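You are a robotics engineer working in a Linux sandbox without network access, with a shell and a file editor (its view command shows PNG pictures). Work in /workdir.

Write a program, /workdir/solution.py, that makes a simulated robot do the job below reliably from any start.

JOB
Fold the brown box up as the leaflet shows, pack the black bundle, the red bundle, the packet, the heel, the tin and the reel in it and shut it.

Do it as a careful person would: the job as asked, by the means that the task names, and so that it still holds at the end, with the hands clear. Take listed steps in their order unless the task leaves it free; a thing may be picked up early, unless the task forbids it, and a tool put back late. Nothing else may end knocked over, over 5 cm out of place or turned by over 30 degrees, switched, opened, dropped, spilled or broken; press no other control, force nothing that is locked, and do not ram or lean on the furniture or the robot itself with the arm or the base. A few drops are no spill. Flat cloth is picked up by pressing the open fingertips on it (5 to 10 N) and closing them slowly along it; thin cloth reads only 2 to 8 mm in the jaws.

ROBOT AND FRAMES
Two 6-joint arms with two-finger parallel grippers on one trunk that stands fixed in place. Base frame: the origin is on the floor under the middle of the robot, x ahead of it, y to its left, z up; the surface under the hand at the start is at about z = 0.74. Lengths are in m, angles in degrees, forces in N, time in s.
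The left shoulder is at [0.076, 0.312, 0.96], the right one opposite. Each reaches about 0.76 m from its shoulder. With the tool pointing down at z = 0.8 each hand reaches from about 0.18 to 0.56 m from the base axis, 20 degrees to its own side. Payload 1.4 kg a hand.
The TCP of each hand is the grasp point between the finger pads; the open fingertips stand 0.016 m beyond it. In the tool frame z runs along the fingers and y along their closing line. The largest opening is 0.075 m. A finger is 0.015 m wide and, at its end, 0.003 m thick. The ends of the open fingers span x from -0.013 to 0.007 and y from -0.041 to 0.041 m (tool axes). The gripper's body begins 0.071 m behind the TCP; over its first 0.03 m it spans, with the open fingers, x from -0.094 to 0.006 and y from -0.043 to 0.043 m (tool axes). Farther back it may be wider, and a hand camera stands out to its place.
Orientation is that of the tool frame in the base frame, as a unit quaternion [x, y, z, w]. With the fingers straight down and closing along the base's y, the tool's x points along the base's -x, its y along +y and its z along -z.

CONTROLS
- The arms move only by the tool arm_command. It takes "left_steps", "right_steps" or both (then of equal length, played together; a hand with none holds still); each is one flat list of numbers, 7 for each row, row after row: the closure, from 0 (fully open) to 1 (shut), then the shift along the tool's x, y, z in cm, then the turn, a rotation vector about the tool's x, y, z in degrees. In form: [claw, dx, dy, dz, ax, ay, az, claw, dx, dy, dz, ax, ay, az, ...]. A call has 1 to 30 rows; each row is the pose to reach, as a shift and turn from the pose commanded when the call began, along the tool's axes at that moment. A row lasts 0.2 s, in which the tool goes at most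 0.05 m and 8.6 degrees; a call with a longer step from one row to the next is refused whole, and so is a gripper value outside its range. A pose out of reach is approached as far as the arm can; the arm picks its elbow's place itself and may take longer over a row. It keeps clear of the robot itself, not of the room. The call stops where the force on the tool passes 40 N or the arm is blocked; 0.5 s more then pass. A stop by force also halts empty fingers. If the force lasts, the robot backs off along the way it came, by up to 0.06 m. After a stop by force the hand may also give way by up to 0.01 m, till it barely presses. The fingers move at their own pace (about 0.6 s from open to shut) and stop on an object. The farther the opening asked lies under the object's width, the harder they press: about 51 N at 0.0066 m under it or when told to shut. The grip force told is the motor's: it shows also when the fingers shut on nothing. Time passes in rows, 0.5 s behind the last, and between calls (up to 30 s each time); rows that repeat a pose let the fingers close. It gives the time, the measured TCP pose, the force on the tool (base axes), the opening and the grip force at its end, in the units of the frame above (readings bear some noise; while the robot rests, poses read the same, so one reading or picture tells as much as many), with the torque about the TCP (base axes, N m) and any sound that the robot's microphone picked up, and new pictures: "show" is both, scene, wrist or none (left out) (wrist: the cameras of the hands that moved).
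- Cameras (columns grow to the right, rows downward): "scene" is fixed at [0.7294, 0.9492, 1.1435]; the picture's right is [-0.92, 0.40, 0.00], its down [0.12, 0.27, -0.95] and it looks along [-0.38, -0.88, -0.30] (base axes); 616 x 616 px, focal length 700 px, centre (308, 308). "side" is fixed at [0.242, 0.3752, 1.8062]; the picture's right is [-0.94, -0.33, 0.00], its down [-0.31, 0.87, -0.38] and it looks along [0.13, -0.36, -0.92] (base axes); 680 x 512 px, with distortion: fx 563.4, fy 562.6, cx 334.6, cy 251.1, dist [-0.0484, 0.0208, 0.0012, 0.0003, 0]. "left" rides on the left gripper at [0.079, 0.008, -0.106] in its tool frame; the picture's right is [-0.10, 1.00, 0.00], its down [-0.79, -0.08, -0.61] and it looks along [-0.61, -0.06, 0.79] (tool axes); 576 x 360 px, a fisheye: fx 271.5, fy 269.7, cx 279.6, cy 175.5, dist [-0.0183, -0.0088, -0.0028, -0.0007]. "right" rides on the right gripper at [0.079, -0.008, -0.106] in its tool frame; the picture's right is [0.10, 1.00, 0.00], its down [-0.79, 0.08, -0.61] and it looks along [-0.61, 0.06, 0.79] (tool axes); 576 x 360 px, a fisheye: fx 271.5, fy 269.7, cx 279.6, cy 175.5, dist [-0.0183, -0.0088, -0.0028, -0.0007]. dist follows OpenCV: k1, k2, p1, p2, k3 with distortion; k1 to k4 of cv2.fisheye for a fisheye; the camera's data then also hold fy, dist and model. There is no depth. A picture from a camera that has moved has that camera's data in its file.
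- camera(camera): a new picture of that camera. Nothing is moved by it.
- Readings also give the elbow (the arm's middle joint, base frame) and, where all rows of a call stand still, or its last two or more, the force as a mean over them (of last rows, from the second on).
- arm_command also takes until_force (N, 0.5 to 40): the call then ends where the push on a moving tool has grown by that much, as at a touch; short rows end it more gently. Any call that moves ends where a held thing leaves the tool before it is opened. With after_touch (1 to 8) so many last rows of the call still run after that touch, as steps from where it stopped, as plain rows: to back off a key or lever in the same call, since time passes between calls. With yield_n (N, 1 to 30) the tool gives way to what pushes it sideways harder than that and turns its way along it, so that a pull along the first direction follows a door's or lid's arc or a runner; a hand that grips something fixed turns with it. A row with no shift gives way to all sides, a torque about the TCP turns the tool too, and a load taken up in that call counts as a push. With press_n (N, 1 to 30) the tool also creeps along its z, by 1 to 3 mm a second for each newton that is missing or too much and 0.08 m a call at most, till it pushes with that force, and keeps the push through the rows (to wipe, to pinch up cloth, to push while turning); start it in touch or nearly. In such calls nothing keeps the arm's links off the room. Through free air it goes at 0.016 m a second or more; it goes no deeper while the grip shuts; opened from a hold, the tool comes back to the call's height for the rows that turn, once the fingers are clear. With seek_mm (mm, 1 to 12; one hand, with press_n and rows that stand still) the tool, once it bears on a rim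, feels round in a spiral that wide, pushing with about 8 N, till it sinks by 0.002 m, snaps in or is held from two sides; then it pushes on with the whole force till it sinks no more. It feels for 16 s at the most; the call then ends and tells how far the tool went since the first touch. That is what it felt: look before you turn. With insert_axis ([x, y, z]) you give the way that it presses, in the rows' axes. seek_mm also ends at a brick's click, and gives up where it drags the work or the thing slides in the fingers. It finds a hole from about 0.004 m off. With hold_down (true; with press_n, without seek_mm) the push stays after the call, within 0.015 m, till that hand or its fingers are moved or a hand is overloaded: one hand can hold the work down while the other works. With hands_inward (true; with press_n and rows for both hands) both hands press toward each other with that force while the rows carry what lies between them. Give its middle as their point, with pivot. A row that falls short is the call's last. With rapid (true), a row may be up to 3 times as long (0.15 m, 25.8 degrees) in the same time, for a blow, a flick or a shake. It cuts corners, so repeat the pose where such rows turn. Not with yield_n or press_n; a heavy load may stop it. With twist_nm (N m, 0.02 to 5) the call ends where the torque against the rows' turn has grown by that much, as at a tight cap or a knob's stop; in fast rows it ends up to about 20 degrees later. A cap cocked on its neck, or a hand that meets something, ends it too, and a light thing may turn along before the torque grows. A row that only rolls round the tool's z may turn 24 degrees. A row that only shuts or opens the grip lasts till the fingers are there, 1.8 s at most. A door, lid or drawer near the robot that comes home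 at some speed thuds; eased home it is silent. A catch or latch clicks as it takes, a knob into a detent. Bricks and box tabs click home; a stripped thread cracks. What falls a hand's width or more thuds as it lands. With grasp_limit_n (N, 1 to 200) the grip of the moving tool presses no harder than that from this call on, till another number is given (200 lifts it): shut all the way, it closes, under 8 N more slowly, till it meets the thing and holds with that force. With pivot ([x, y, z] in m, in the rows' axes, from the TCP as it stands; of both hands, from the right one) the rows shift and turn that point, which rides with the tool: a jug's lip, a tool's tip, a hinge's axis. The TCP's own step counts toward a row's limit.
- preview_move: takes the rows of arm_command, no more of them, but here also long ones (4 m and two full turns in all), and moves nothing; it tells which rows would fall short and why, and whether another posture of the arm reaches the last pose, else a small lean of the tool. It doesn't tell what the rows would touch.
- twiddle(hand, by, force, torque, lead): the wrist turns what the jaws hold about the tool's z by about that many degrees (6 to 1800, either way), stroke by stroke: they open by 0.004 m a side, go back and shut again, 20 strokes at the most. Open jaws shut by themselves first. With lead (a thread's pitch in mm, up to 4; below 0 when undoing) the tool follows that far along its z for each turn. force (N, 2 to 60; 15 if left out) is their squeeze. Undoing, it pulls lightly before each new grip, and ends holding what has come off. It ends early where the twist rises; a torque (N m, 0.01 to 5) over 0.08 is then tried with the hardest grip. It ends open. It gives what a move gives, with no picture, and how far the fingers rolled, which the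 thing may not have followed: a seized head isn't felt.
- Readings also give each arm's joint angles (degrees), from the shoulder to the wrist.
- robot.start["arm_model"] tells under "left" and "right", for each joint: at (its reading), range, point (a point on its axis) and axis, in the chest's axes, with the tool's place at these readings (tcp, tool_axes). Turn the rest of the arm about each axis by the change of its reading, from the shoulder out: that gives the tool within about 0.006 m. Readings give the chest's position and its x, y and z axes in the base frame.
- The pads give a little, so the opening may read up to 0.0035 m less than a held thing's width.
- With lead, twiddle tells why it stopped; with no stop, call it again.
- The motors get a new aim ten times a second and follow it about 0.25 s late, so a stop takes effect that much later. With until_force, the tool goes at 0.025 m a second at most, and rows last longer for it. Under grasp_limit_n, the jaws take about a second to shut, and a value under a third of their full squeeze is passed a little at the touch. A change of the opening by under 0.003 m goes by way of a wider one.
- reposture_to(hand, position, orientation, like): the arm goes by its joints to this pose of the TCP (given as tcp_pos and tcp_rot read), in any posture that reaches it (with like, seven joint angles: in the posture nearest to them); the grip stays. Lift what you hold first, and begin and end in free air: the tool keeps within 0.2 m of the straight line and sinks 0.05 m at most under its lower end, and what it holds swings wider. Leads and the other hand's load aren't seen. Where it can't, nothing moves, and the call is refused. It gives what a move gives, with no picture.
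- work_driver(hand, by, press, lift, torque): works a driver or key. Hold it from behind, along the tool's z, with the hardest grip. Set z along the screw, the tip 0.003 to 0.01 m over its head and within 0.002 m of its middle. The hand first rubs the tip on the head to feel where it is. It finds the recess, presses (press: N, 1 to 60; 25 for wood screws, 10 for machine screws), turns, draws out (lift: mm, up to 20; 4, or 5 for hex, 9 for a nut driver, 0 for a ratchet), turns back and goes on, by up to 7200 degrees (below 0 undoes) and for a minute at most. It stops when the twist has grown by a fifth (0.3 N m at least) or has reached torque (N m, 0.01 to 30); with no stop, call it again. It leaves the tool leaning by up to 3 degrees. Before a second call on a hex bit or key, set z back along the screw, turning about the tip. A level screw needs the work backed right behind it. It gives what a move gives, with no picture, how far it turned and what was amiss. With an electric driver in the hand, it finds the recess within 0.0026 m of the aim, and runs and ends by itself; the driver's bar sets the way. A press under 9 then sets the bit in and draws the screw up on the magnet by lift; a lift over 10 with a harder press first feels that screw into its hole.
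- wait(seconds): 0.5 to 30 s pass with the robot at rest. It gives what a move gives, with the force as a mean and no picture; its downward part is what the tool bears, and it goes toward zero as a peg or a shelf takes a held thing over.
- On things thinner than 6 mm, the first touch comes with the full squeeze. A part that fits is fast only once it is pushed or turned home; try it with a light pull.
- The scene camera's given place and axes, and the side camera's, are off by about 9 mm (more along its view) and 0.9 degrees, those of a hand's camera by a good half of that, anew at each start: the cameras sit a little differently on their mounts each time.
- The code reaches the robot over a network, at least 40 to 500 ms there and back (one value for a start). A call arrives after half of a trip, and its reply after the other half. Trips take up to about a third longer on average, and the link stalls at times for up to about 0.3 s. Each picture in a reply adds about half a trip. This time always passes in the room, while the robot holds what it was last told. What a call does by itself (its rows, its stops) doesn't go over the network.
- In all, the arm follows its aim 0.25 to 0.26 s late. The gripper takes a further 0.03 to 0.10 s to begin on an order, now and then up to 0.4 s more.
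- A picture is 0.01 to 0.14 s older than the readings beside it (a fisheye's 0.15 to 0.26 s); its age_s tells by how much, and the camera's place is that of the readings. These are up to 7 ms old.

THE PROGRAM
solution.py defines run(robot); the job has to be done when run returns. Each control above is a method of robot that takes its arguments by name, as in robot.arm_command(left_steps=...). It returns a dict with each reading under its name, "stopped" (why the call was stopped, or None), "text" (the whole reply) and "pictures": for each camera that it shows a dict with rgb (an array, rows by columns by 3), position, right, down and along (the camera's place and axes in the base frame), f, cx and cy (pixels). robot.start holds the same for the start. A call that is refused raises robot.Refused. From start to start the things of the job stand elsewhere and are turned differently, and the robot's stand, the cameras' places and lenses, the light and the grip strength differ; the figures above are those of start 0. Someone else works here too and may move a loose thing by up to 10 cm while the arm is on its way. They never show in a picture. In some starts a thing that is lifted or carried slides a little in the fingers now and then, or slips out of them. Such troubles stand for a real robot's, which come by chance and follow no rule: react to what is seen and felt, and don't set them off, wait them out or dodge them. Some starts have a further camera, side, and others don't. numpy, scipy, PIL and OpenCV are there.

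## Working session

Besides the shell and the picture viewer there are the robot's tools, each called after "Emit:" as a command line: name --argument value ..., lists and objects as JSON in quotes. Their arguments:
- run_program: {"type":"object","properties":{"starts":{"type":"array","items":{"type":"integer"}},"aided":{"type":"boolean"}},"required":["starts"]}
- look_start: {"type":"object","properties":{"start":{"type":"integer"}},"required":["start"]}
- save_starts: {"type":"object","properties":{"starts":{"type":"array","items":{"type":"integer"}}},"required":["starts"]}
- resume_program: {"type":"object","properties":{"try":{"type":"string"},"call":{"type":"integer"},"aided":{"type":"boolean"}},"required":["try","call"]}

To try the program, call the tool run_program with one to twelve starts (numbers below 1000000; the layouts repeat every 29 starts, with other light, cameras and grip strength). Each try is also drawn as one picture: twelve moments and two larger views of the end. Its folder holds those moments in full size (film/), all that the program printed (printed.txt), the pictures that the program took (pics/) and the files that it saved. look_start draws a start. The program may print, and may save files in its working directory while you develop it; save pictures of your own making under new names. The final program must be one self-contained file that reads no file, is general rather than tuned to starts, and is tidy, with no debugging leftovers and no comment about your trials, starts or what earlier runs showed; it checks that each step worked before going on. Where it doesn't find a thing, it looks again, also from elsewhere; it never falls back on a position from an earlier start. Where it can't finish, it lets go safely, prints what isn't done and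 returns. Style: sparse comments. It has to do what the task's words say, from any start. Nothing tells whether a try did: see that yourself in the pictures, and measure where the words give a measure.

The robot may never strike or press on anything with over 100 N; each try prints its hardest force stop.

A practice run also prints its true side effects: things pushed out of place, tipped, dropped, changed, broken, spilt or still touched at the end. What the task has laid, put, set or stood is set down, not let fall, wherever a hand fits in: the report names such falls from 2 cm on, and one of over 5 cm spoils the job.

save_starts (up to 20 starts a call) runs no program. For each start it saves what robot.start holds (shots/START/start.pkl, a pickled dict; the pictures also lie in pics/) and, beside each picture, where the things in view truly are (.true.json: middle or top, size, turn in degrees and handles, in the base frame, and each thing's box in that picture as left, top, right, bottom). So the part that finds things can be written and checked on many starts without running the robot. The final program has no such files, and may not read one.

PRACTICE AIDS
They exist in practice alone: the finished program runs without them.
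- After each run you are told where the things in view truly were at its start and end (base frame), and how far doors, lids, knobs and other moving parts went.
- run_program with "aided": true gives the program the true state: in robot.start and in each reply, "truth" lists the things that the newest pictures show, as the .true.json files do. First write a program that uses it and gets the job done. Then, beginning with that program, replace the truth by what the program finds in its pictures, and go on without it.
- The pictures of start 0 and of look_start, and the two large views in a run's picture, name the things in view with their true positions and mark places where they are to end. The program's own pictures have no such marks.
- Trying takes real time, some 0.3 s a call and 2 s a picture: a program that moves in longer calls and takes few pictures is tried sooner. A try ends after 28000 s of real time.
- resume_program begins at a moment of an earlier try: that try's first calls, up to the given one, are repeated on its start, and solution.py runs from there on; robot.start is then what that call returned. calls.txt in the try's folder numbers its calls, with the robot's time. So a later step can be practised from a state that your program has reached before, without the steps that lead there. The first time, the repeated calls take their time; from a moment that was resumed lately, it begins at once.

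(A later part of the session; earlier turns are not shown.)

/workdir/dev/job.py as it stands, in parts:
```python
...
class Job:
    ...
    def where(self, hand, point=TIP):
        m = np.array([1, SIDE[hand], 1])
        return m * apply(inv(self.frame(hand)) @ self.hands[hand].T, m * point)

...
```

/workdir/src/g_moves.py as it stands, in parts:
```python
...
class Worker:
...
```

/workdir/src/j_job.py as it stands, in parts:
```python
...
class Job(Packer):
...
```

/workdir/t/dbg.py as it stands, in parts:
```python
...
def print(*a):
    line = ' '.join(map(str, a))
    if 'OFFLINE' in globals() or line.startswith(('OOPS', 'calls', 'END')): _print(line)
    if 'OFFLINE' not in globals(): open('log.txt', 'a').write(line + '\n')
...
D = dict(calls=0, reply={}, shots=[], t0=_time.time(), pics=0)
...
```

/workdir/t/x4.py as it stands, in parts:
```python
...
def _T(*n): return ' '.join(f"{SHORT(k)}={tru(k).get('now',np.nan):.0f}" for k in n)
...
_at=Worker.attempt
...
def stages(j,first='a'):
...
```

```bash
cd /workdir; cat src/h_fold.py
```

```text
# ---- folding

SIDE_LEANS = leans((90, 10, 45, 180), (135, 10, 25, 180))
EAR_LEANS = {"front": leans((0, -13, 44, 95), (25, -5, 40, 92), (45, 6, 34, 90), (90, 12, 10, 80), (150, 8, -12, 80)),
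             "back": leans((0, 0, 28, 180), (90, -6, 5, 180), (150, -3, -10, 160))}
SIDE_FOLD = {"left": 147, "right": 138}
EAR_FOLDS = {"front": ((-122, 128), 146), "back": ((122, 128), 158)}
EARS = {"front": 76, "back": 85}                        # flatter ears jam their wall
ROLL_LEAN = lean(0, 25, 90)
EDGE_GRIPS = {"wing": ((244, 128), (-0.6, -1), (-1, 0)), "flap": ((301, 36), (-1, -0.6), (0, 1))}


class Folder(Worker):
    """Card springs back by some 40 %, so every crease is folded well past the angle at which it is to rest."""
    home = grip = None
    curled = 0                                          # how far the front strip stays rolled after a failed try

    def pinch_ear(self, hand, inward):
        """Tries to grip the flat back ear across its width, one finger in the slit beside it."""
        H, gap = self.hands[hand], 58

        def spot(z):
            return self.at(hand, [96, 103, z], *lean(25, inward), TIP - Y * gap / 2)

        self.travel(hand, spot(16), gap, height=20 if apart(H.goal, spot(16))[0] < 60 else 110)
        self.aim(hand)
        self.go(hand, Step(spot(8), gap, pace=4))
        self.aim(hand)
        self.attempt(hand, Step(spot(0), pace=3), Step(spot(0), push=-8 * Z, rows=2))
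        for opening, rows in ((53, 1), (49, 1), (45.7, 1), (42.5, 3), (39, 1)):
            self.attempt(hand, Step(None, opening, push=-8 * Z, rows=rows))
        if H.gap > 41.3:
            self.attempt(hand, Step(None, 30, push=-6 * Z, rows=2), Step(pose(Z) @ H.T, rows=2))
        return H.gap > 41

    def side_up(self, hand):
        H, name, other = self.hands[hand], hand + " side", OTHER[hand]
        self.hold(other, 0, 65, 18, 25)
        self.aim()
        for inward in (0.5, 0.5, 2, -1) * 2 + (None,):
            if self.angles[name] > 10:
                break
            if inward is None:
                raise Failed("the side wall stayed flat")
            if self.pinch_ear(hand, inward):
                crease = apply(self.frame(hand), MIRROR[hand] * [0, 106.5, MID])
                path = [about(crease, SIDE[hand] * self.box[:3, 0], a) @ H.T for a in (8, 16, 24, 32, 40, 48, 30)]
                self.attempt(hand, *[Step(T, pace=4) for T in path])
                self.let_go(hand, 52, 30)
                self.expect(12, {name: 15})
                self.aim()
            else:
                self.let_up(hand, 14)

        def under(out):
            return pose(self.way(hand, out * Y)) @ self.against(hand, name, {}, (10, 147), *SIDE_LEANS(0), 2)[0]

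        self.travel(hand, pose(4 * Z) @ under(22), 0, height=70)
        self.aim()
        self.rig.move(**{hand: [Step(under(18), pace=4), Step(under(0), pace=5)],
                         other: [Step(push=self.way(hand, [0, 3.5, -21]), rows=2)]})
        self.push_over(hand, name, (10, 142), SIDE_LEANS, SIDE_FOLD[hand], 7, 60, 20)
        self.expect(10, {name: 84})
        self.expect(10, {f"{hand} {which} ear": -5 for which in EARS})
        self.let_up(hand, 50)
        self.park(hand)
        self.let_up(other)

    def ear_in(self, hand, which):
        name, wall, leaning = f"{hand} {which} ear", hand + " side", EAR_LEANS[which]
        spot, end = EAR_FOLDS[which]
        dwell = 15 if which == "back" or self.angles[name] > 30 else 0
        T = self.against(hand, name, {}, spot, *leaning(self.angles[name]), 16)[0]
        self.travel(hand, pose(self.way(hand, rot(X, self.angles[wall]) @ Y * 40)) @ T, 0, height=80)
        self.aim()
        side = self.angles[wall]
        self.go(hand, Step(self.against(hand, name, {}, spot, *leaning(self.angles[name]), 16)[0], pace=10))
        self.push_over(hand, name, spot, leaning, end, 1.3, 55, dwell,
                       lambda a: {wall: min(side + np.interp(a, [0, 10, 40, 90, 150], [0, 18, 18, 4, -3]),
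                                           np.interp(a, [35, 70], [87, 77]))})
        self.expect(14, {name: 0.56 * end})
        self.expect(7, {wall: side - 4})
        self.let_up(hand, 45)

    def ears_out(self, hand):
        """The ears of one side that are still in the way of their wall."""
        return [w for w, least in EARS.items() if self.angles[f"{hand} {w} ear"] < least and self.angles[w] < 20]

    def ears_in(self, hand):
        self.hold(OTHER[hand], 112, 42, 19, 22)
        for which in self.ears_out(hand):
            self.ear_in(hand, which)
        self.park(hand)
        self.let_up(OTHER[hand], 60)

    def take_wall(self, hand):
        """Grips a side wall deep down and stands it upright."""
        H, name = self.hands[hand], hand + " side"

        def at(least=0.0):
            return self.grip_on(hand, name, {name: max(least, self.angles[name])}, (26, 121), (0.14, -1), (-1, 0))

        self.travel(hand, at() @ pose(-50 * Z), 30, height=125)
        self.aim()
        self.go(hand, Step(at(), pace=8), Step(at(), 0, rows=4))
        self.check_grip(hand, 1, 5)
        self.go(hand, Step(at(86), pace=6))
        self.grip = inv(self.box) @ H.goal
        self.expect(4, {name: 86})

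    def check_grip(self, hand, least, most):
        if not least < self.hands[hand].gap < most:
            raise Failed(f"the {hand} hand missed its grip")

    def raise_front(self, hand):
        """Lifts the nose of the box for the hand to grip the front strip, and lowers it while the strip is held up."""
        other, y = OTHER[hand], 10

        def held(lift, back, front, bend, force):
            self.box = self.home @ about(318.7 * X, Y, lift) @ about(79 * X, Y, back)
            T = self.grip_on(hand, "inner", dict(front=front, top=bend / 2, inner=bend / 2), (-157, y), (1, -0.47), (0, 1))
            push = rot(Y, lift + back + front) @ Z * force
            return Step(T, push=push, pace=12), Step(self.box @ self.grip, push=-push - Z * force, pace=12)

        def under(back, front, force, away=0.0):
            self.box = self.home @ about(79 * X, Y, back)
            T, normal = self.against(hand, "inner", dict(front=front, top=0, inner=0), (-160, y),
                                     rot(Y, -back) @ lean(6, 25)[0], Y, away)
            return Step(T, push=normal * force, pace=8), Step(self.box @ self.grip, push=-Z * 2.5 * force, pace=8)

        def both(at, keys):
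            self.rig.move(**dict(zip((hand, other), zip(*(at(*key) for key in keys)))))

        self.offset[hand] = np.eye(4)
        if self.angles["front"] < 35:
            self.go(other, held(0, 5, 0, 0, 0)[1], held(14, 10, 0, 0, 0)[1])
            straight, T = (held(14, 10, self.angles["front"], bend, 0)[0].T for bend in (0, 20))
            self.travel(hand, pose(-40 * straight[:3, 2]) @ T, 66, height=215, pace=14)
            self.go(hand, Step(T, pace=12), Step(T, 0, rows=5))
            self.check_grip(hand, 1, 5)
            both(held, between([(14, 10, 0, 20, 0), (10, 11, 22, 18, 3), (0, 13, 66, 12, 3), (0, 12, 92, 10, 3)], 4))
            both(held, [(0, 14, 60, 4, 0)])
            self.let_go(hand, 30, 40)
            self.go(hand, Step(under(14, 46, 0, 9)[0].T @ pose(-45 * Z), 0, pace=15))
        else:
            self.go(other, under(14, 0, 0)[1])
            self.travel(hand, under(14, self.angles["front"], 0, 9)[0].T @ pose(-45 * Z), 0, height=160)
        self.go(hand, Step(under(14, max(46, self.angles["front"]), 0, 9)[0].T, pace=10))
        both(under, np.linspace((14, max(52, self.angles["front"]), 1), (0, 78, 3), 4))
        self.expect(6, dict(front=74, top=3, inner=3))

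    def pin_wall(self, hand):
        """Stands the gripped wall upright and presses it on the table."""
        turn = about(apply(self.box, MIRROR[hand] * [0, 106.5, MID]), SIDE[hand] * self.box[:3, 0], 4)
        self.go(hand, Step(turn @ self.hands[hand].goal, pace=5), Step(None, push=-22 * Z, rows=3))

    def roll_front(self, hand, y=15):
        """Rolls the inner wall over the ears with the far finger; the near one backs the front wall at the end."""
        H, total = self.hands[hand], self.curled

        def spot(total):
            top = min(86, total * 0.8)
            F = frames(dict(front=90, top=top, inner=total - top))["inner"]
            P = apply(F, [-134.8 - np.interp(total, [0, 40, 90, 130, 180], [39, 40, 41, 38, 34]), y, 0])
            return P - X * np.interp(total, [0, 15, 90, 130], [5, 3, 1.5, 0]), F[:3, 2]

        def step(total, force, slack, rows):
            P, normal = spot(total)
            gap = np.clip((45 if total < 90 else spot(total)[0][0] + 80.5) + slack, 0, 75)
            push = self.way(hand, normal * force * [1 if total < 90 else 0.3, 1, 1])
            return Step(self.at(hand, P, *ROLL_LEAN, TIP + Y * gap / 2), gap, push, pace=6, rows=rows)

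        if self.curled > 90:
            self.travel(hand, self.at(hand, [-90, y, 85], *ROLL_LEAN), 75, height=130)
            self.go(hand, Step(self.at(hand, [-90, y, 35], *ROLL_LEAN), pace=6), *[
                Step(self.at(hand, rot(Y, a) @ X * -58 + [-79.5, y, -7], *ROLL_LEAN, TIP - Y * gap / 2), gap,
                     self.way(hand, rot(Y, a) @ Z * 3 * (a > 50)), pace=3)
                for a, gap in between([(50, 75), (90, 75), (90, 36)], 4)])
        elif self.curled:
            self.travel(hand, self.at(hand, [-136, y, 64], *ROLL_LEAN), 0, height=130)
            self.go(hand, *[Step(self.at(hand, [x, y, 64], *ROLL_LEAN, TIP + Y * gap / 2), gap, self.way(hand, [2, 0, -1]),
                                 pace=4) for x, gap in ((-90, 0), (-84, 55), (-55, 55))])
        else:
            for a in np.linspace(self.angles["front"], 90, 3)[1:]:
                T, normal = self.against(hand, "inner", dict(front=a), (-166, y), *ROLL_LEAN)
                self.go(hand, Step(T, push=normal * 3, pace=6))
            self.go(hand, step(0, 3, 10, 6))
        self.expect(3, dict(front=90))
        self.expect(12, dict(top=45, inner=10))
        self.curled, self.rig.clicks = max(self.curled, 60), 0
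        path, force, stuck = np.array([spot(t)[0] for t in range(181)]), 5.0, 0
        for _ in range(45):
            aim = min(total + 20, 140)
            self.go(hand, step(aim, force, np.interp(aim, [110, 140], [10, 3]), 2))
            total = np.linalg.norm((path - self.where(hand, TIP + Y * H.gap / 2))[:, ::2], axis=1).argmin()
            force, stuck = np.clip(force + (aim - total - 4) * 0.15, 3, 16), stuck + (force == 16)
            if total > 130:
                break
            if stuck > 2:                               # let an ear that was swung inward spring back
                self.go(hand, step(total, 1, 10, 2), step(70, 1, 10, 4), step(70, 1, 10, 4))
                total, force, stuck = 75, 6.0, 0
        else:
            raise Failed("the inner wall does not pass the ears")
        self.expect(3, {f"{h} side": 89 for h in HANDS} | {f"{h} front ear": 90 for h in HANDS})

    def press_wall(self, hand):
        """Presses on top of the double wall while the other hand holds it together."""
        def at(z):
            return self.at(hand, [-73, 68, z], *lean(6, 23))

        if self.hands[hand].gap > 1:
            self.let_go(hand, 40)
        self.travel(hand, at(72), 0, height=90)
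        self.aim()
        self.go(hand, Step(at(52), pace=4))
        for down in (8, 16, 24, 31):
            if self.rig.clicks < 2 and self.where(hand)[2] > 42:
                self.attempt(hand, Step(push=-down * Z, rows=3))
        self.let_up(hand)

    def latch_front(self, hand, y=15):
        """Squeezes the double wall low down, where its tabs don't jam, and wipes it downward till they click home."""
        H = self.hands[hand]

        def at(gap, z, down=0.0):
            return Step(self.at(hand, [max(gap, 8) / 2 - 80, y, z], *ROLL_LEAN), gap, -down * Z, pace=6, rows=3)

        def can_slide():
            return self.rig.clicks < 2 and H.gap < 12 and H.squeeze < 22

        for _ in range(6):
            for down in (4, 8, 12):
                self.attempt(hand, at(29, 12, down))
                if self.where(hand)[2] < 16:
                    break
            self.attempt(hand, at(21, 14, -2), at(0, 15, -2))
            self.check_grip(hand, 5, 25)
            self.curled = 95
            self.expect(4, dict(top=75, inner=105))
            self.attempt(hand, Step(rows=2), squeeze=12)
            for down in (8, 14, 20):
                if can_slide() and self.where(hand)[2] > 5:
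                    self.attempt(hand, Step(push=-down * Z, rows=3))
            if can_slide():
                self.attempt(hand, Step(push=-10 * Z, rows=2))
                self.press_wall(OTHER[hand])
            self.attempt(hand, Step(H.T, rows=3), squeeze=200)
            if self.rig.clicks >= 2:
                return
        raise Failed("the tabs did not click")

    def front_up(self):
        self.take_wall("right")
        if self.curled:
            self.shift_box("right", pose(22 * X) @ self.home)
        else:
            self.raise_front("left")
        self.pin_wall("right")
        self.aim(scan=["front"])
        if self.curled and self.angles["front"] > 80:
            self.travel("left", self.at("left", [-66, 15, 75], *ROLL_LEAN), 29)
        elif self.curled or self.angles["front"] > 55:
            self.roll_front("left")
        else:
            raise Failed("the front wall did not rise")
        self.latch_front("left")
        self.attempt("left", Step(None, 24, rows=2))
        self.go("left", Step(self.at("left", [-76, 15, 80], *ROLL_LEAN), pace=12))
        self.let_go("right")

    def take_front(self, hand, low=26):
        """Grips the front wall, leaning out of the other hand's way."""
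        def at(z):
            return self.at(hand, [-75.7, 80, z], *lean(0, 44, 90))

        self.travel(hand, at(71), 40, height=90)
        self.aim()
        self.go(hand, Step(at(71), pace=10), Step(at(low), pace=10), Step(at(low), 0, rows=4))
        self.check_grip(hand, 6, 13)
        self.aim()
        self.grip = inv(self.frame(hand)) @ self.hands[hand].T

    def placed(self, hand, x=0.0, y=0.0, yaw=0.0):
        return on_table(self.home[0, 3] + x, 0.3 * self.home[1, 3] + SIDE[hand] * y, SIDE[hand] * yaw)

    def loading(self, hand):
        """Where the box stands while this hand packs it: with its lid swung to the other side."""
        return self.placed("left", *{"left": (-5, -15, -25), "right": (45, 0, 28)}[hand])

    def shift_box(self, hand, target):
        """Slides the box by the hand that grips it."""
        T = target @ self.grip
        self.go(hand, Step(self.hands[hand].T, rows=2), Step(T, pace=7), Step(T, push=-4 * Z, rows=2))
        self.box = target

    def edge_pose(self, hand, panel, back, lid, fold):
        return self.grip_on(hand, panel, {"back": back, "lid": lid, panel: fold}, *EDGE_GRIPS[panel.split()[-1]])

    def take_edge(self, hand, panel, height, tipped=False):
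        """Grips a wing or the flap, with the jaws turned a little the way it is to fold."""
        def at(away):
            now = self.angles["back"], self.angles["lid"]
            straight, T = (self.edge_pose(hand, panel, *now, self.angles[panel] + a) for a in (0, 28))
            return pose(-away * straight[:3, 2]) @ T

        self.travel(hand, at(40), 70, height=height)
        self.aim(tipped=tipped)
        self.go(hand, Step(at(40), pace=10), Step(at(0), pace=10), Step(at(0), 0, rows=5))
        self.check_grip(hand, 1, 5)
        self.expect(40, {panel: self.angles[panel] + 28})

    def carry(self, hand, panel, *keys):
        """Leads a gripped panel through rows of: box x, y and yaw, back wall, lid, fold. The other hand leads the box."""
        B = inv(self.placed(hand)) @ self.box
        now = B[0, 3], SIDE[hand] * B[1, 3], SIDE[hand] * heading(B[:3, 0]), *map(self.angles.get, ("back", "lid", panel))
        steps, holds = [], []
        for a, b in zip((now, *keys), keys):
            for key in between([a, b], int(np.abs(np.subtract(b, a)).max() / 8) + 1):
                self.box = self.placed(hand, *key[:3])
                steps.append(Step(self.edge_pose(hand, panel, *key[3:]), pace=16))
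                holds.append(Step(self.box @ self.grip, push=-4 * Z, pace=16))
        self.rig.move(**{hand: steps, OTHER[hand]: holds})
        self.angles.update(zip(("back", "lid", panel), keys[-1][3:]))

    def back_up(self, hand):
        """The other hand tips the box for this one to take its wing, and lowers it while the lid is drawn upright."""
        other, first, wing = OTHER[hand], flat(self.box), hand + " wing"

        def at(yaw, tip, start=self.placed(hand)):
            turn = about(apply(start, -79 * X), Z, SIDE[hand] * yaw)
            return pose([yaw / 3, 0, min(tip / 2, 6)]) @ turn @ start @ about(-79 * X, Y, -tip)

        self.go(other, *[Step(at(34 * (t - 0.3) / 0.7, 30 * t, blend(first, self.placed(hand), t)) @ self.grip, pace=14)
                         for t in (0.3, 0.65, 1)])
        self.box = at(34, 30)
        self.expect(2.5, {n: self.angles[n] for n in ("back", "lid", "flap")})
        self.take_edge(hand, wing, 150, tipped=True)
        off, steps, holds = self.box @ inv(at(34, 30)), [], []
        for t, back, lid, force in zip((0.2, 0.4, 0.6, 0.8, 1, 1, 1, 1), (14, 28, 42, 56, 70, 85, 98, 108),
                                       (-2, -4, -6, -8, -10, -13, -16, -18), (1.3, 2, 2.4, 2.7, 3, 4, 5, 5.5)):
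            B = at(34 - 14 * back / 108, 30 * (1 - t))
            self.box = blend(off @ B, B, t)
            push = self.box[:3, :3] @ rot(Y, -back) @ Z * force
            steps.append(Step(self.edge_pose(hand, wing, back, lid, 28), push=push, pace=16))
            holds.append(Step(B @ self.grip, push=-push / 2 - 14 * t * t * Z, pace=16))
        self.rig.move(**{hand: steps, other: holds})
        self.rig.move(**{hand: [Step(self.edge_pose(hand, wing, 60, 0, 28), pace=16)],
                         other: [Step(B @ self.grip, push=-5 * Z)]})
        self.expect(25, dict(back=60, lid=0))

    def wing_in(self, hand):
        other, wing, first = OTHER[hand], hand + " wing", self.angles["back"] < 20
        self.take_front(other)
        if first:
            self.back_up(hand)
        else:
            self.shift_box(other, self.placed(hand, -5, 0, 12))
            self.take_edge(hand, wing, 170)
        self.carry(hand, wing, (5, 0, 0, 45, 62 if first else 45, max(50, self.angles[wing])), (30, 10, -18, 45, 45, 120),
                   (45, 20, -30, 45, 54, 167))
        self.rig.wait(30)
        self.carry(hand, wing, (25, 10, -18, 42, 36, 120), (5, 0, -5, 40, 32, 92))
        self.let_go(hand, 40)
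        self.expect(8, {"back": 35, "lid": 18, wing: 87})
        self.park(hand)
        self.shift_box(other, self.placed(hand))
        self.let_go(other, 40)

    def flap_in(self):
        self.take_front("right")
        self.shift_box("right", self.placed("left", -40, 0, 36))
        self.take_edge("left", "flap", 200)
        self.carry("left", "flap", (-10, 0, 15, 20, 8, 144))
        self.rig.wait(30)
        self.carry("left", "flap", (-5, 0, 15, 34, 16, 78))
        self.let_go("left", 40)
        self.expect(8, dict(back=27, lid=18, flap=70))
        self.park("left")
        self.shift_box("right", self.placed("left", 10))
        self.let_go("right", 40)
```

```bash
cd /workdir; cat src/g_moves.py; cat t/x6.py; cat t/x7.py; cat t/x4.py; cat mk.sh
```

```text
# ---- looking and moving

# Fingertip places over the table with their leans, for the survey and for measuring the arms' errors.
WATCH = (335, 240, 250, 6, 24, 110)
SURVEY = [(300, 230, 255, 8, 0, 180), (470, 290, 225, 10, 0, 90), (310, 270, 250, 8, 0, 90), WATCH]
SEARCH = [(330, 130, 240, 10, 0, 150), (470, 200, 215, 25, 0, 180), (280, 340, 240, 0, 0, 130)]
TOUR = [(300, 200, 100, 0, 0, 150), (330, 80, 85, 0, 0, 180), (350, 25, 85, 15, 25, 180), (460, 40, 90, 15, 22, 180),
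        (360, 130, 95, 10, 45, 180), (430, 130, 90, 22, 0, 180), (455, 110, 90, -4, 5, 160), (490, 220, 90, 0, 0, 110),
        (450, 50, 150, -8, 32, 110), (400, -30, 100, 28, 15, 90), (390, 75, 85, 0, 0, 90), (290, 10, 100, 0, 25, 90),
        (290, 70, 90, 8, -12, 80), (270, 140, 110, 0, 40, 95), WATCH]
CAMERA_SIGMA = np.repeat([2.5, 0.6], 3)
STANDING = [6, 6, 0.3, 0.2, 0.2, 2]                     # how far a box on the table may have moved unseen


class Worker:
    def __init__(self, robot):
        self.rig = Rig(robot)
        self.hands = self.rig.hands
        self.box, self.displaced, self.match, self.white = None, False, 0.0, {}
        self.angles, self.doubt = dict.fromkeys(HINGES, 0.0), dict.fromkeys(HINGES, 0.4)
        self.offset = dict.fromkeys(HANDS, np.eye(4))

    def picture(self, hand):
        picture = self.rig.picture(hand)
        if self.white:
            picture.develop(self.white[hand], self.hands[hand].mount)
        return picture

    def survey(self, poses=SURVEY, hands=HANDS):
        pictures = []
        for place in poses:
            self.rig.move(**{h: [Step(self.over_table(h, *place), 75, pace=40, swing=True), Step()] for h in hands})
            pictures += map(self.picture, hands)
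        return pictures

    def calibrate(self):
        """Measures the cameras' mounts and colours and the arms' errors, with the flat blank as the gauge."""
        def sight(pictures, box):
            return Sighting(pictures, box, self.angles, [0.01] * 6, self.doubt, np.repeat([15, 3], 3)).refine()

        pictures = self.survey()
        for name, hand in self.hands.items():
            own = [p for p in pictures if p.hand == name]
            self.white[name], hand.mount = find_white(own), fit_mount(own, hand.mount)
            for picture in own:
                self.rig.locate(picture).develop(self.white[name], hand.mount)
        for _ in range(3):
            box = search_box(pictures, on_table(400, 0), self.angles, 200, 60)
            tours = [self.survey(TOUR, [hand]) for hand in HANDS]
            sightings = [sight([p], box) for p in pictures + tours[0] + tours[1]]
            good = [s for s in sightings if s.matched > 20 and s.share > 0.85]
            if min(sum(s.pictures[0].hand == hand for s in good) for hand in HANDS) >= 8:
                self.box, misses = calibrate(self.hands, good, box)
                if np.mean(misses > 4) < 0.08 and self.look().share > 0.8:
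                    return [self.rig.locate(p) for p in pictures]
            for hand in self.hands.values():
                hand.arm.set_error(0 * hand.arm.error)
            pictures = self.survey()
        raise Failed("the flat blank was not found")

    def expect(self, doubt, angles):
        self.angles.update(angles)
        self.doubt.update(dict.fromkeys(angles, doubt))

    def look(self, *hands, near=False, tipped=False, scan=()):
        """Updates the box's pose and folds; `near` also keeps what the pictures show of each arm's error."""
        pictures = [self.picture(hand) for hand in hands or HANDS]

        def sight(box, sigma, **guess):
            doubt = self.doubt | dict.fromkeys(guess, 20)
            seen = Sighting(pictures, box, self.angles | guess, sigma, doubt, CAMERA_SIGMA).refine()
            for hinge in scan:
                seen.scan(hinge, np.arange(-4, 126, 3.0))
            return seen

        seen = sight(self.box, [8, 8, 5, 3, 3, 4]) if tipped else sight(flat(self.box), STANDING)
        if seen.share < 0.85 and scan:
            sprung = sight(flat(self.box), STANDING, **{n: 0.6 * self.angles[n] for n in scan})
            if sprung.share > seen.share + 0.08:
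                seen = sprung
        if seen.share < 0.7 and not tipped:
            wide = sight(search_box(pictures, flat(self.box), self.angles, 120, 30), [10, 10, 0.3, 0.2, 0.2, 4])
            if wide.share > seen.share + 0.15 and wide.matched > seen.matched:
                seen = wide
        self.displaced = apart(self.box, seen.box)[0] > 35
        self.box, self.angles, self.match = seen.box, seen.angles, seen.share
        self.doubt = {n: min(self.doubt[n], 2 + 1.5 * seen.doubt[n]) for n in HINGES}
        self.offset = dict.fromkeys(HANDS, np.eye(4))
        if near:
            self.offset.update({p.hand: p.T @ inv(camera) for p, camera in zip(pictures, seen.cameras)})
        return seen

    def aim(self, *hands, **how):
        """Looks from close by before a hand makes contact."""
        self.look(*hands, near=True, **how)
        if self.displaced:
            raise Failed("the box is not where it was")

    def frame(self, hand):
        return self.offset[hand] @ self.box

    def at(self, hand, tip, z=-Z, x=-X, point=TIP, frame=None):
        m = MIRROR[hand]
        return (self.frame(hand) if frame is None else frame) @ tool(m * tip, m * z, m * x, m * point)

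    def over_table(self, hand, x, y, z, *angles):
        return self.at(hand, [x, y, z], *lean(*angles), frame=on_table(0, 0))

    def way(self, hand, v):
        return self.frame(hand)[:3, :3] @ (MIRROR[hand] * v)

    def where(self, hand, point=TIP):
        return MIRROR[hand] * apply(inv(self.frame(hand)) @ self.hands[hand].T, MIRROR[hand] * point)

    def go(self, hand, *steps, squeeze=None):
        self.rig.move(squeeze, **{hand: steps})

    def attempt(self, hand, *steps, squeeze=None):
        try:
            self.go(hand, *steps, squeeze=squeeze)
        except Stopped:
            return False
        return True

    def eased(self, hand, T):
        """T with the fingers tipped away from the arm's foot as far as its reach demands."""
        arm, tip = self.hands[hand].arm, apply(T, TIP)
        for deg in range(0, 61, 4):
            M = about(tip, np.cross(tip - arm.points[0], Z), deg) @ T
            q, room = arm.solve(M)
            if room > -np.inf and q[2] > 32 and q[3] < arm.high[3] - 4:
                return M
        return T

    def travel(self, hand, T, gap=None, height=110.0, pace=15.0):
        """Up, across and down to T."""
        A = self.hands[hand].goal
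        top = max(TABLE + height, min(A[2, 3], T[2, 3]))
        up, over = (self.eased(hand, pose(Z * max(0, top - M[2, 3])) @ M) for M in (A, T))
        if self.hands[hand].astray:
            self.go(hand, Step(up, pace=20))
            self.rig.resync(hand)
        self.go(hand, Step(up, pace=20), Step(over, gap, pace=40, swing=True), Step(T, pace=pace))

    def park(self, *hands):
        for hand in hands or HANDS:
            H, T = self.hands[hand], self.over_table(hand, *WATCH)
            if apart(H.goal, T)[0] > 15:
                up = self.eased(hand, pose(Z * max(0, TABLE + 170 - H.goal[2, 3])) @ H.goal)
                self.go(hand, Step(up, pace=20), Step(T, pace=40, swing=True), Step(gap=75, rows=2))
                self.rig.resync(hand)

    def hold(self, hand, x, y, force, inward):
        """Pins the bottom to the table."""
        leaning = lean(np.interp(x, [0, 100], [10, 15]), inward)
        self.travel(hand, self.at(hand, [x, y, 85], *leaning), 0)
        self.aim()
        self.go(hand, Step(self.at(hand, [x, y, 25], *leaning), pace=15), Step(self.at(hand, [x, y, -3], *leaning), pace=6))
        self.go(hand, Step(pose(-2 * Z) @ self.hands[hand].T, push=-force * Z, rows=3))

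    def let_up(self, hand, by=25):
        self.go(hand, Step(rows=2), Step(self.eased(hand, pose(by * Z) @ self.hands[hand].goal), pace=10))

    def let_go(self, hand, gap=30, by=55):
        H = self.hands[hand]
        if H.push.any():
            self.attempt(hand, Step(H.T, rows=3))
        self.attempt(hand, Step(None, gap, rows=3))
        self.go(hand, Step(H.goal @ pose(-by * Z), pace=14))

    def against(self, hand, panel, angles, spot, z, x, away=0.0):
        """The pose in which the shut fingers touch a panel's outer face, their tip over this spot of the blank."""
        F, m = frames({**self.angles, **angles})[panel], MIRROR[hand]
        T = tool(apply(F, m * [*spot, 0]), m * z, m * x)
        P = apply(inv(F) @ T, FINGERS)
        depth = P[depth_in(PANELS[panel][3], P) > 0, 2].max()
        T = pose(-(depth + away) * F[:3, 2]) @ T
        T = T @ pose(Z * max(0, 3.5 - apply(T, FINGERS)[:, 2].min()) / T[2, 2])
        return self.frame(hand) @ T, self.frame(hand)[:3, :3] @ F[:3, 2]

    def grip_on(self, hand, panel, angles, spot, into, flat_side):
        """The pose for gripping a panel at a spot of the blank, the fingers pointing along `into` on it."""
        F, m = frames({**self.angles, **angles})[panel], MIRROR[hand]
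        return self.frame(hand) @ F @ tool(m * [*spot, MID], m * [*into, 0], m * [*flat_side, 0])

    def push_over(self, hand, panel, spot, leaning, end, force, back, dwell=0, also=lambda a: {}):
        """Pushes a panel round its crease, leaning on it as hard as it takes, and follows it as it springs back."""
        H, first, steps = self.hands[hand], self.angles[panel], []

        def at(a, away=0.0):
            return self.against(hand, panel, {panel: a, **also(a)}, spot, *leaning(a), away)

        for a in np.linspace(first, end, int((end - first) / 8) + 2):
            T, normal = at(a)
            steps.append(Step(T, push=normal * force * min(1, (a - first) / 20), pace=6))
        self.go(hand, *steps)
        most = 2.5 * force
        for _ in range(6):
            self.go(hand, Step(T, push=normal * force, pace=5, rows=2))
            short = (apply(T, TIP) - H.tip) @ normal
            if short < 1.5 or force >= most:
                break
            force = min(most, force + 0.8 * short / H.give(normal))
        if dwell:
            self.rig.wait(dwell)
        self.go(hand, *[Step(at(a, 3)[0], pace=6) for a in np.linspace(end, end - back, 7)[1:]])
# fold up to the latched front only; starts 3 and 5 fail once after the squeeze
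MODE=None
def provoke(robot,modes):
    global MODE
    for s,m in modes.items():
        st=pickle.load(open(f'/workdir/shots/{s}/start.pkl','rb'))
        if np.allclose(st['left_tcp_pos']+st['right_tcp_pos'],robot.start['left_tcp_pos']+robot.start['right_tcp_pos'],atol=6e-4): MODE=m
    print('mode',MODE)
ONCE={}
def once(k):
    ONCE[k]=ONCE.get(k,0)+1;return ONCE[k]==1
_at3=Worker.attempt
def _at4(s,h,*st,**k):
    f=sys._getframe(1)
    if f.f_code.co_name=='latch_front':
        if MODE=='sq' and k.get('squeeze')==12 and once('s'):
            s.rig.wait(25);s.go(h,Step(None,75,rows=8));raise Failed('provoked')
        r=_at3(s,h,*st,**k);print('     latch',s.where(h)[::2],'gap %.1f'%s.hands[h].gap,'grip',D['reply'].get(h+'_grasp_force'),'F %.0f'%s.hands[h].push[2],_T('front','top','inner'));return r
    return _at3(s,h,*st,**k)
Worker.attempt=_at4
def _stop(s,*a):
    raise RuntimeError('front done')
_g3=Worker.go
def _go3(s,h,*st,**k):
    f=sys._getframe(1);_go(s,h,*st,**k)
    if f.f_code.co_name=='roll_front':
        H=s.hands[h];print('     roll aim',int(f.f_locals.get('aim',-1)),'F %.1f'%f.f_locals.get('force',0),s.where(h,TIP+Y*H.gap/2)[::2],_T('front','top','inner','left side','left front ear','right front ear'))
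Worker.go=_go3
Folder.wing_in=_stop
def run(robot):
    provoke(robot,{3:'sq',5:'sq'});stages(Job(robot))
# practice only: lets two things go in mid carry, to exercise the recovery
DROPS={}
_g4=Worker.go
def _go4(s,h,*st,**k):
    f=sys._getframe(1)
    if f.f_code.co_name=='travel' and sys._getframe(2).f_code.co_name=='set_down' and len(st)==3 and sys._getframe(2).f_locals['over']>70:
        n=sys._getframe(2).f_locals['name']
        if n in DROPS:
            t=DROPS.pop(n);M=blend(st[0].T,st[1].T,t);g=s.hands[h].gap
            _go(s,h,st[0],Step(M,pace=40,swing=True),Step(None,g+8,rows=2),Step(st[1].T,g+8,pace=40,swing=True),Step(None,g+8,rows=2),Step(st[2].T,0,pace=10,rows=5));print('  DROPPED',n,'%.2f'%t,D['calls']);return
    _go(s,h,*st,**k)
Worker.go=_go4
def _where(s,n):
    t=tru(n);B=true_box({u['name']:u for u in D['reply'].get('truth',[])})
    T=s.places.get(n)
    return f"{n} look {([THINGS[n]]+[t for t in FALLEN if t.name==n]).index(s.things[n])} seen {None if T is None else (apply(inv(s.box),T[:3,3])[:2].round(),round(heading((inv(s.box)@T)[:3,0])))} true {t and B is not None and (apply(inv(B),np.array(t['centre'])*1000).round(),round(wrap(t['yaw']-heading(B[:3,0]))),t['tilt'])}".replace('array','')
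_gl3=Packer.glance
def _gl4(s,h,n,*a):
    r=_gl3(s,h,n,*a);print('   glance',D['calls'],sys._getframe(1).f_code.co_name,_where(s,n),'stowed',r and s.stowed(n),'room',r and round(s.grasp(h,n,s.places[n])[0]));return r
Packer.glance=_gl4
_fi=Packer.find
def _fi2(s,names,*a):
    _fi(s,names,*a)
    if len(names)<6:
        for n in names: print('   find',D['calls'],_where(s,n),'stowed',s.stowed(n))
Packer.find=_fi2
trace(Packer,'make_way',keys=())
MAXREC=12
def run(robot):
    g=np.random.default_rng(int(1e4*sum(robot.start['left_tcp_pos'])))
    for n in g.choice(list(SLOTS),2,replace=False): DROPS[str(n)]=g.uniform(.35,.95)
    print('drops',DROPS);stages(Job(robot))
def save(j,n): print('== stage',n,'at call',D['calls'],'t',D['reply'].get('time_s'))
import sys
trace(Packer,'slide_blank','drag','pick','set_down','topple',keys=())
trace(Folder,'pinch_ear','push_over',keys=('side','ear'))
trace(Folder,'take_wall','raise_front','roll_front','latch_front',keys=('front','top','inner','back','side'))
trace(Folder,'back_up','take_edge','carry','take_front',keys=('back','lid','wing','flap'))
trace(Job,'lower_lid','bend_flap','tuck_flap','press_lid',keys=('back wall','lid','flap'))
def _T(*n): return ' '.join(f"{SHORT(k)}={tru(k).get('now',np.nan):.0f}" for k in n)
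_go=Worker.go
def _go2(s,h,*st,**k):
    _go(s,h,*st,**k);f=sys._getframe(1)
    if f.f_code.co_name=='roll_front' and 'aim' in f.f_locals:
        H=s.hands[h];print('     roll aim',int(f.f_locals['aim']),'F %.1f'%f.f_locals['force'],s.where(h,TIP+Y*H.gap/2)[::2],_T('front','top','inner','left side','left front ear','right front ear'))
Worker.go=_go2
_at=Worker.attempt
def _at2(s,h,*st,**k):
    r=_at(s,h,*st,**k)
    if sys._getframe(1).f_code.co_name=='latch_front': print('     latch',s.where(h)[::2],'gap %.1f'%s.hands[h].gap,'grip',D['reply'].get(h+'_grasp_force'),'F %.0f'%s.hands[h].push[2],_T('front','top','inner'))
    return r
Worker.attempt=_at2
_fo=Job.follow
def _fo2(s,**l):
    _fo(s,**l);b=tru('brown box');print('     fol',' '.join(f"{h[0]} {s.load[h]:.1f} {s.where(h).round().astype(int)}{(MIRROR[h]*apply(inv(s.frame(h))@l[h][0],TIP))[::2].round().astype(int)}" for h in l),_T('back','lid','flap'),b and np.round(np.array(b['centre'][:2])*1000))
Job.follow=_fo2
_pk=Packer.pack
_gl=Packer.glance
def _gl2(s,h,n,*a):
    r=_gl(s,h,n,*a);D['seen']=r and apply(inv(s.box),s.places[n][:3,3]).round();return r
Packer.glance=_gl2
def _pk2(s,n):
    _pk(s,n);t=tru(n);B=true_box({u['name']:u for u in D['reply'].get('truth',[])})
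    print('  packed',n,'in_box',n not in s.loose,'seen',D['seen'],'true',t and B is not None and (apply(inv(B),np.array(t['centre'])*1000).round(),t['tilt']))
Packer.pack=_pk2
_rec=Packer.recover
def _rec2(s):
    e=sys.exc_info()[1]
    if e is not None:
        import traceback;print('  RECOVER',D['calls'],str(e)[:90],[f.name for f in traceback.extract_tb(e.__traceback__) if f.name not in('wrapped','_go2')][-6:]);D['rec']=D.get('rec',0)+1
        if D['rec']>MAXREC: raise RuntimeError('too many')
    _rec(s)
Packer.recover=_rec2
MAXREC=9
def stages(j,first='a'):
    try:
        if first<='a':
            j.prepare();print('home',j.home[:2,3],'middle',j.middle,'edge %.0f'%j.edge,{n:T is not None and apply(inv(j.home),T[:3,3])[:2].round().tolist() for n,T in j.places.items()});save(j,'a')
        if first<='b': j.fold();save(j,'h')
        if first<='h': j.fill();save(j,'p')
        j.close();j.rig.call('camera',camera='scene');print('END ok',_T('back','lid','flap'))
    except Exception as e: oops(e)
    finish()
_sd=Packer.set_down
def run(robot): stages(Job(robot))
#!/bin/bash
cd /workdir; cat src/*.py t/dbg.py "$@" > solution.py; python3 -c "import ast;ast.parse(open('/workdir/solution.py').read())"
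```

```bash
cd /workdir; cat > t/x8.py <<'E'
# practice only: skip the wipes in the first round, so that press_wall is exercised
_at5=Worker.attempt
def _at6(s,h,*st,**k):
    f=sys._getframe(1)
    if f.f_code.co_name=='latch_front':
        if st[0].T is None and st[0].push is not None and np.any(st[0].push) and round(-st[0].push[2]) in (8,14,20) and f.f_locals['_']==0: return True
        r=_at(s,h,*st,**k);print('     latch',s.where(h)[::2],'gap %.1f'%s.hands[h].gap,'grip',D['reply'].get(h+'_grasp_force'),'F %.0f'%s.hands[h].push[2],_T('front','top','inner'));return r
    if f.f_code.co_name=='press_wall':
        r=_at(s,h,*st,**k);print('     presswall',r,s.where(h),'F %.0f'%s.hands[h].push[2],'clicks',s.rig.clicks,_T('front','top','inner'));return r
    return _at(s,h,*st,**k)
Worker.attempt=_at6
def run(robot): stages(Job(robot))
E
grep -n "class Step" -A14 src/c_arms.py; ./mk.sh t/x4.py t/x6.py t/x8.py; timeout 500 python3 t/d3.py "[(355,-30)]" 2>&1 | tail -8
```

```text
77:class Step:
78-    """A waypoint: real tool pose, opening, force to lean with, and the most mm per row on the way there."""
79-
80-    def __init__(self, T=None, gap=None, push=(0, 0, 0), pace=30.0, rows=1, swing=False):
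81-        self.T, self.gap, self.push = T, gap, np.asarray(push, float)
82-        self.pace, self.rows, self.swing = pace, rows, swing
83-
84-
85-class Hand:
86-    def __init__(self, name, start):
87-        self.name = name
88-        self.arm = Arm(start["arm_model"][name], np.array(start["chest position"]))
89-        self.read(start)
90-        self.settle()
91-        self.way, self.astray = np.zeros(6), False
FAILED close the lid does not stay shut
355 -30 {'r:shift_box<flap_in': (5, 5)}
```

```bash
cd /workdir; ./mk.sh t/x4.py t/x6.py t/x8.py
```

```text
(no output)
```

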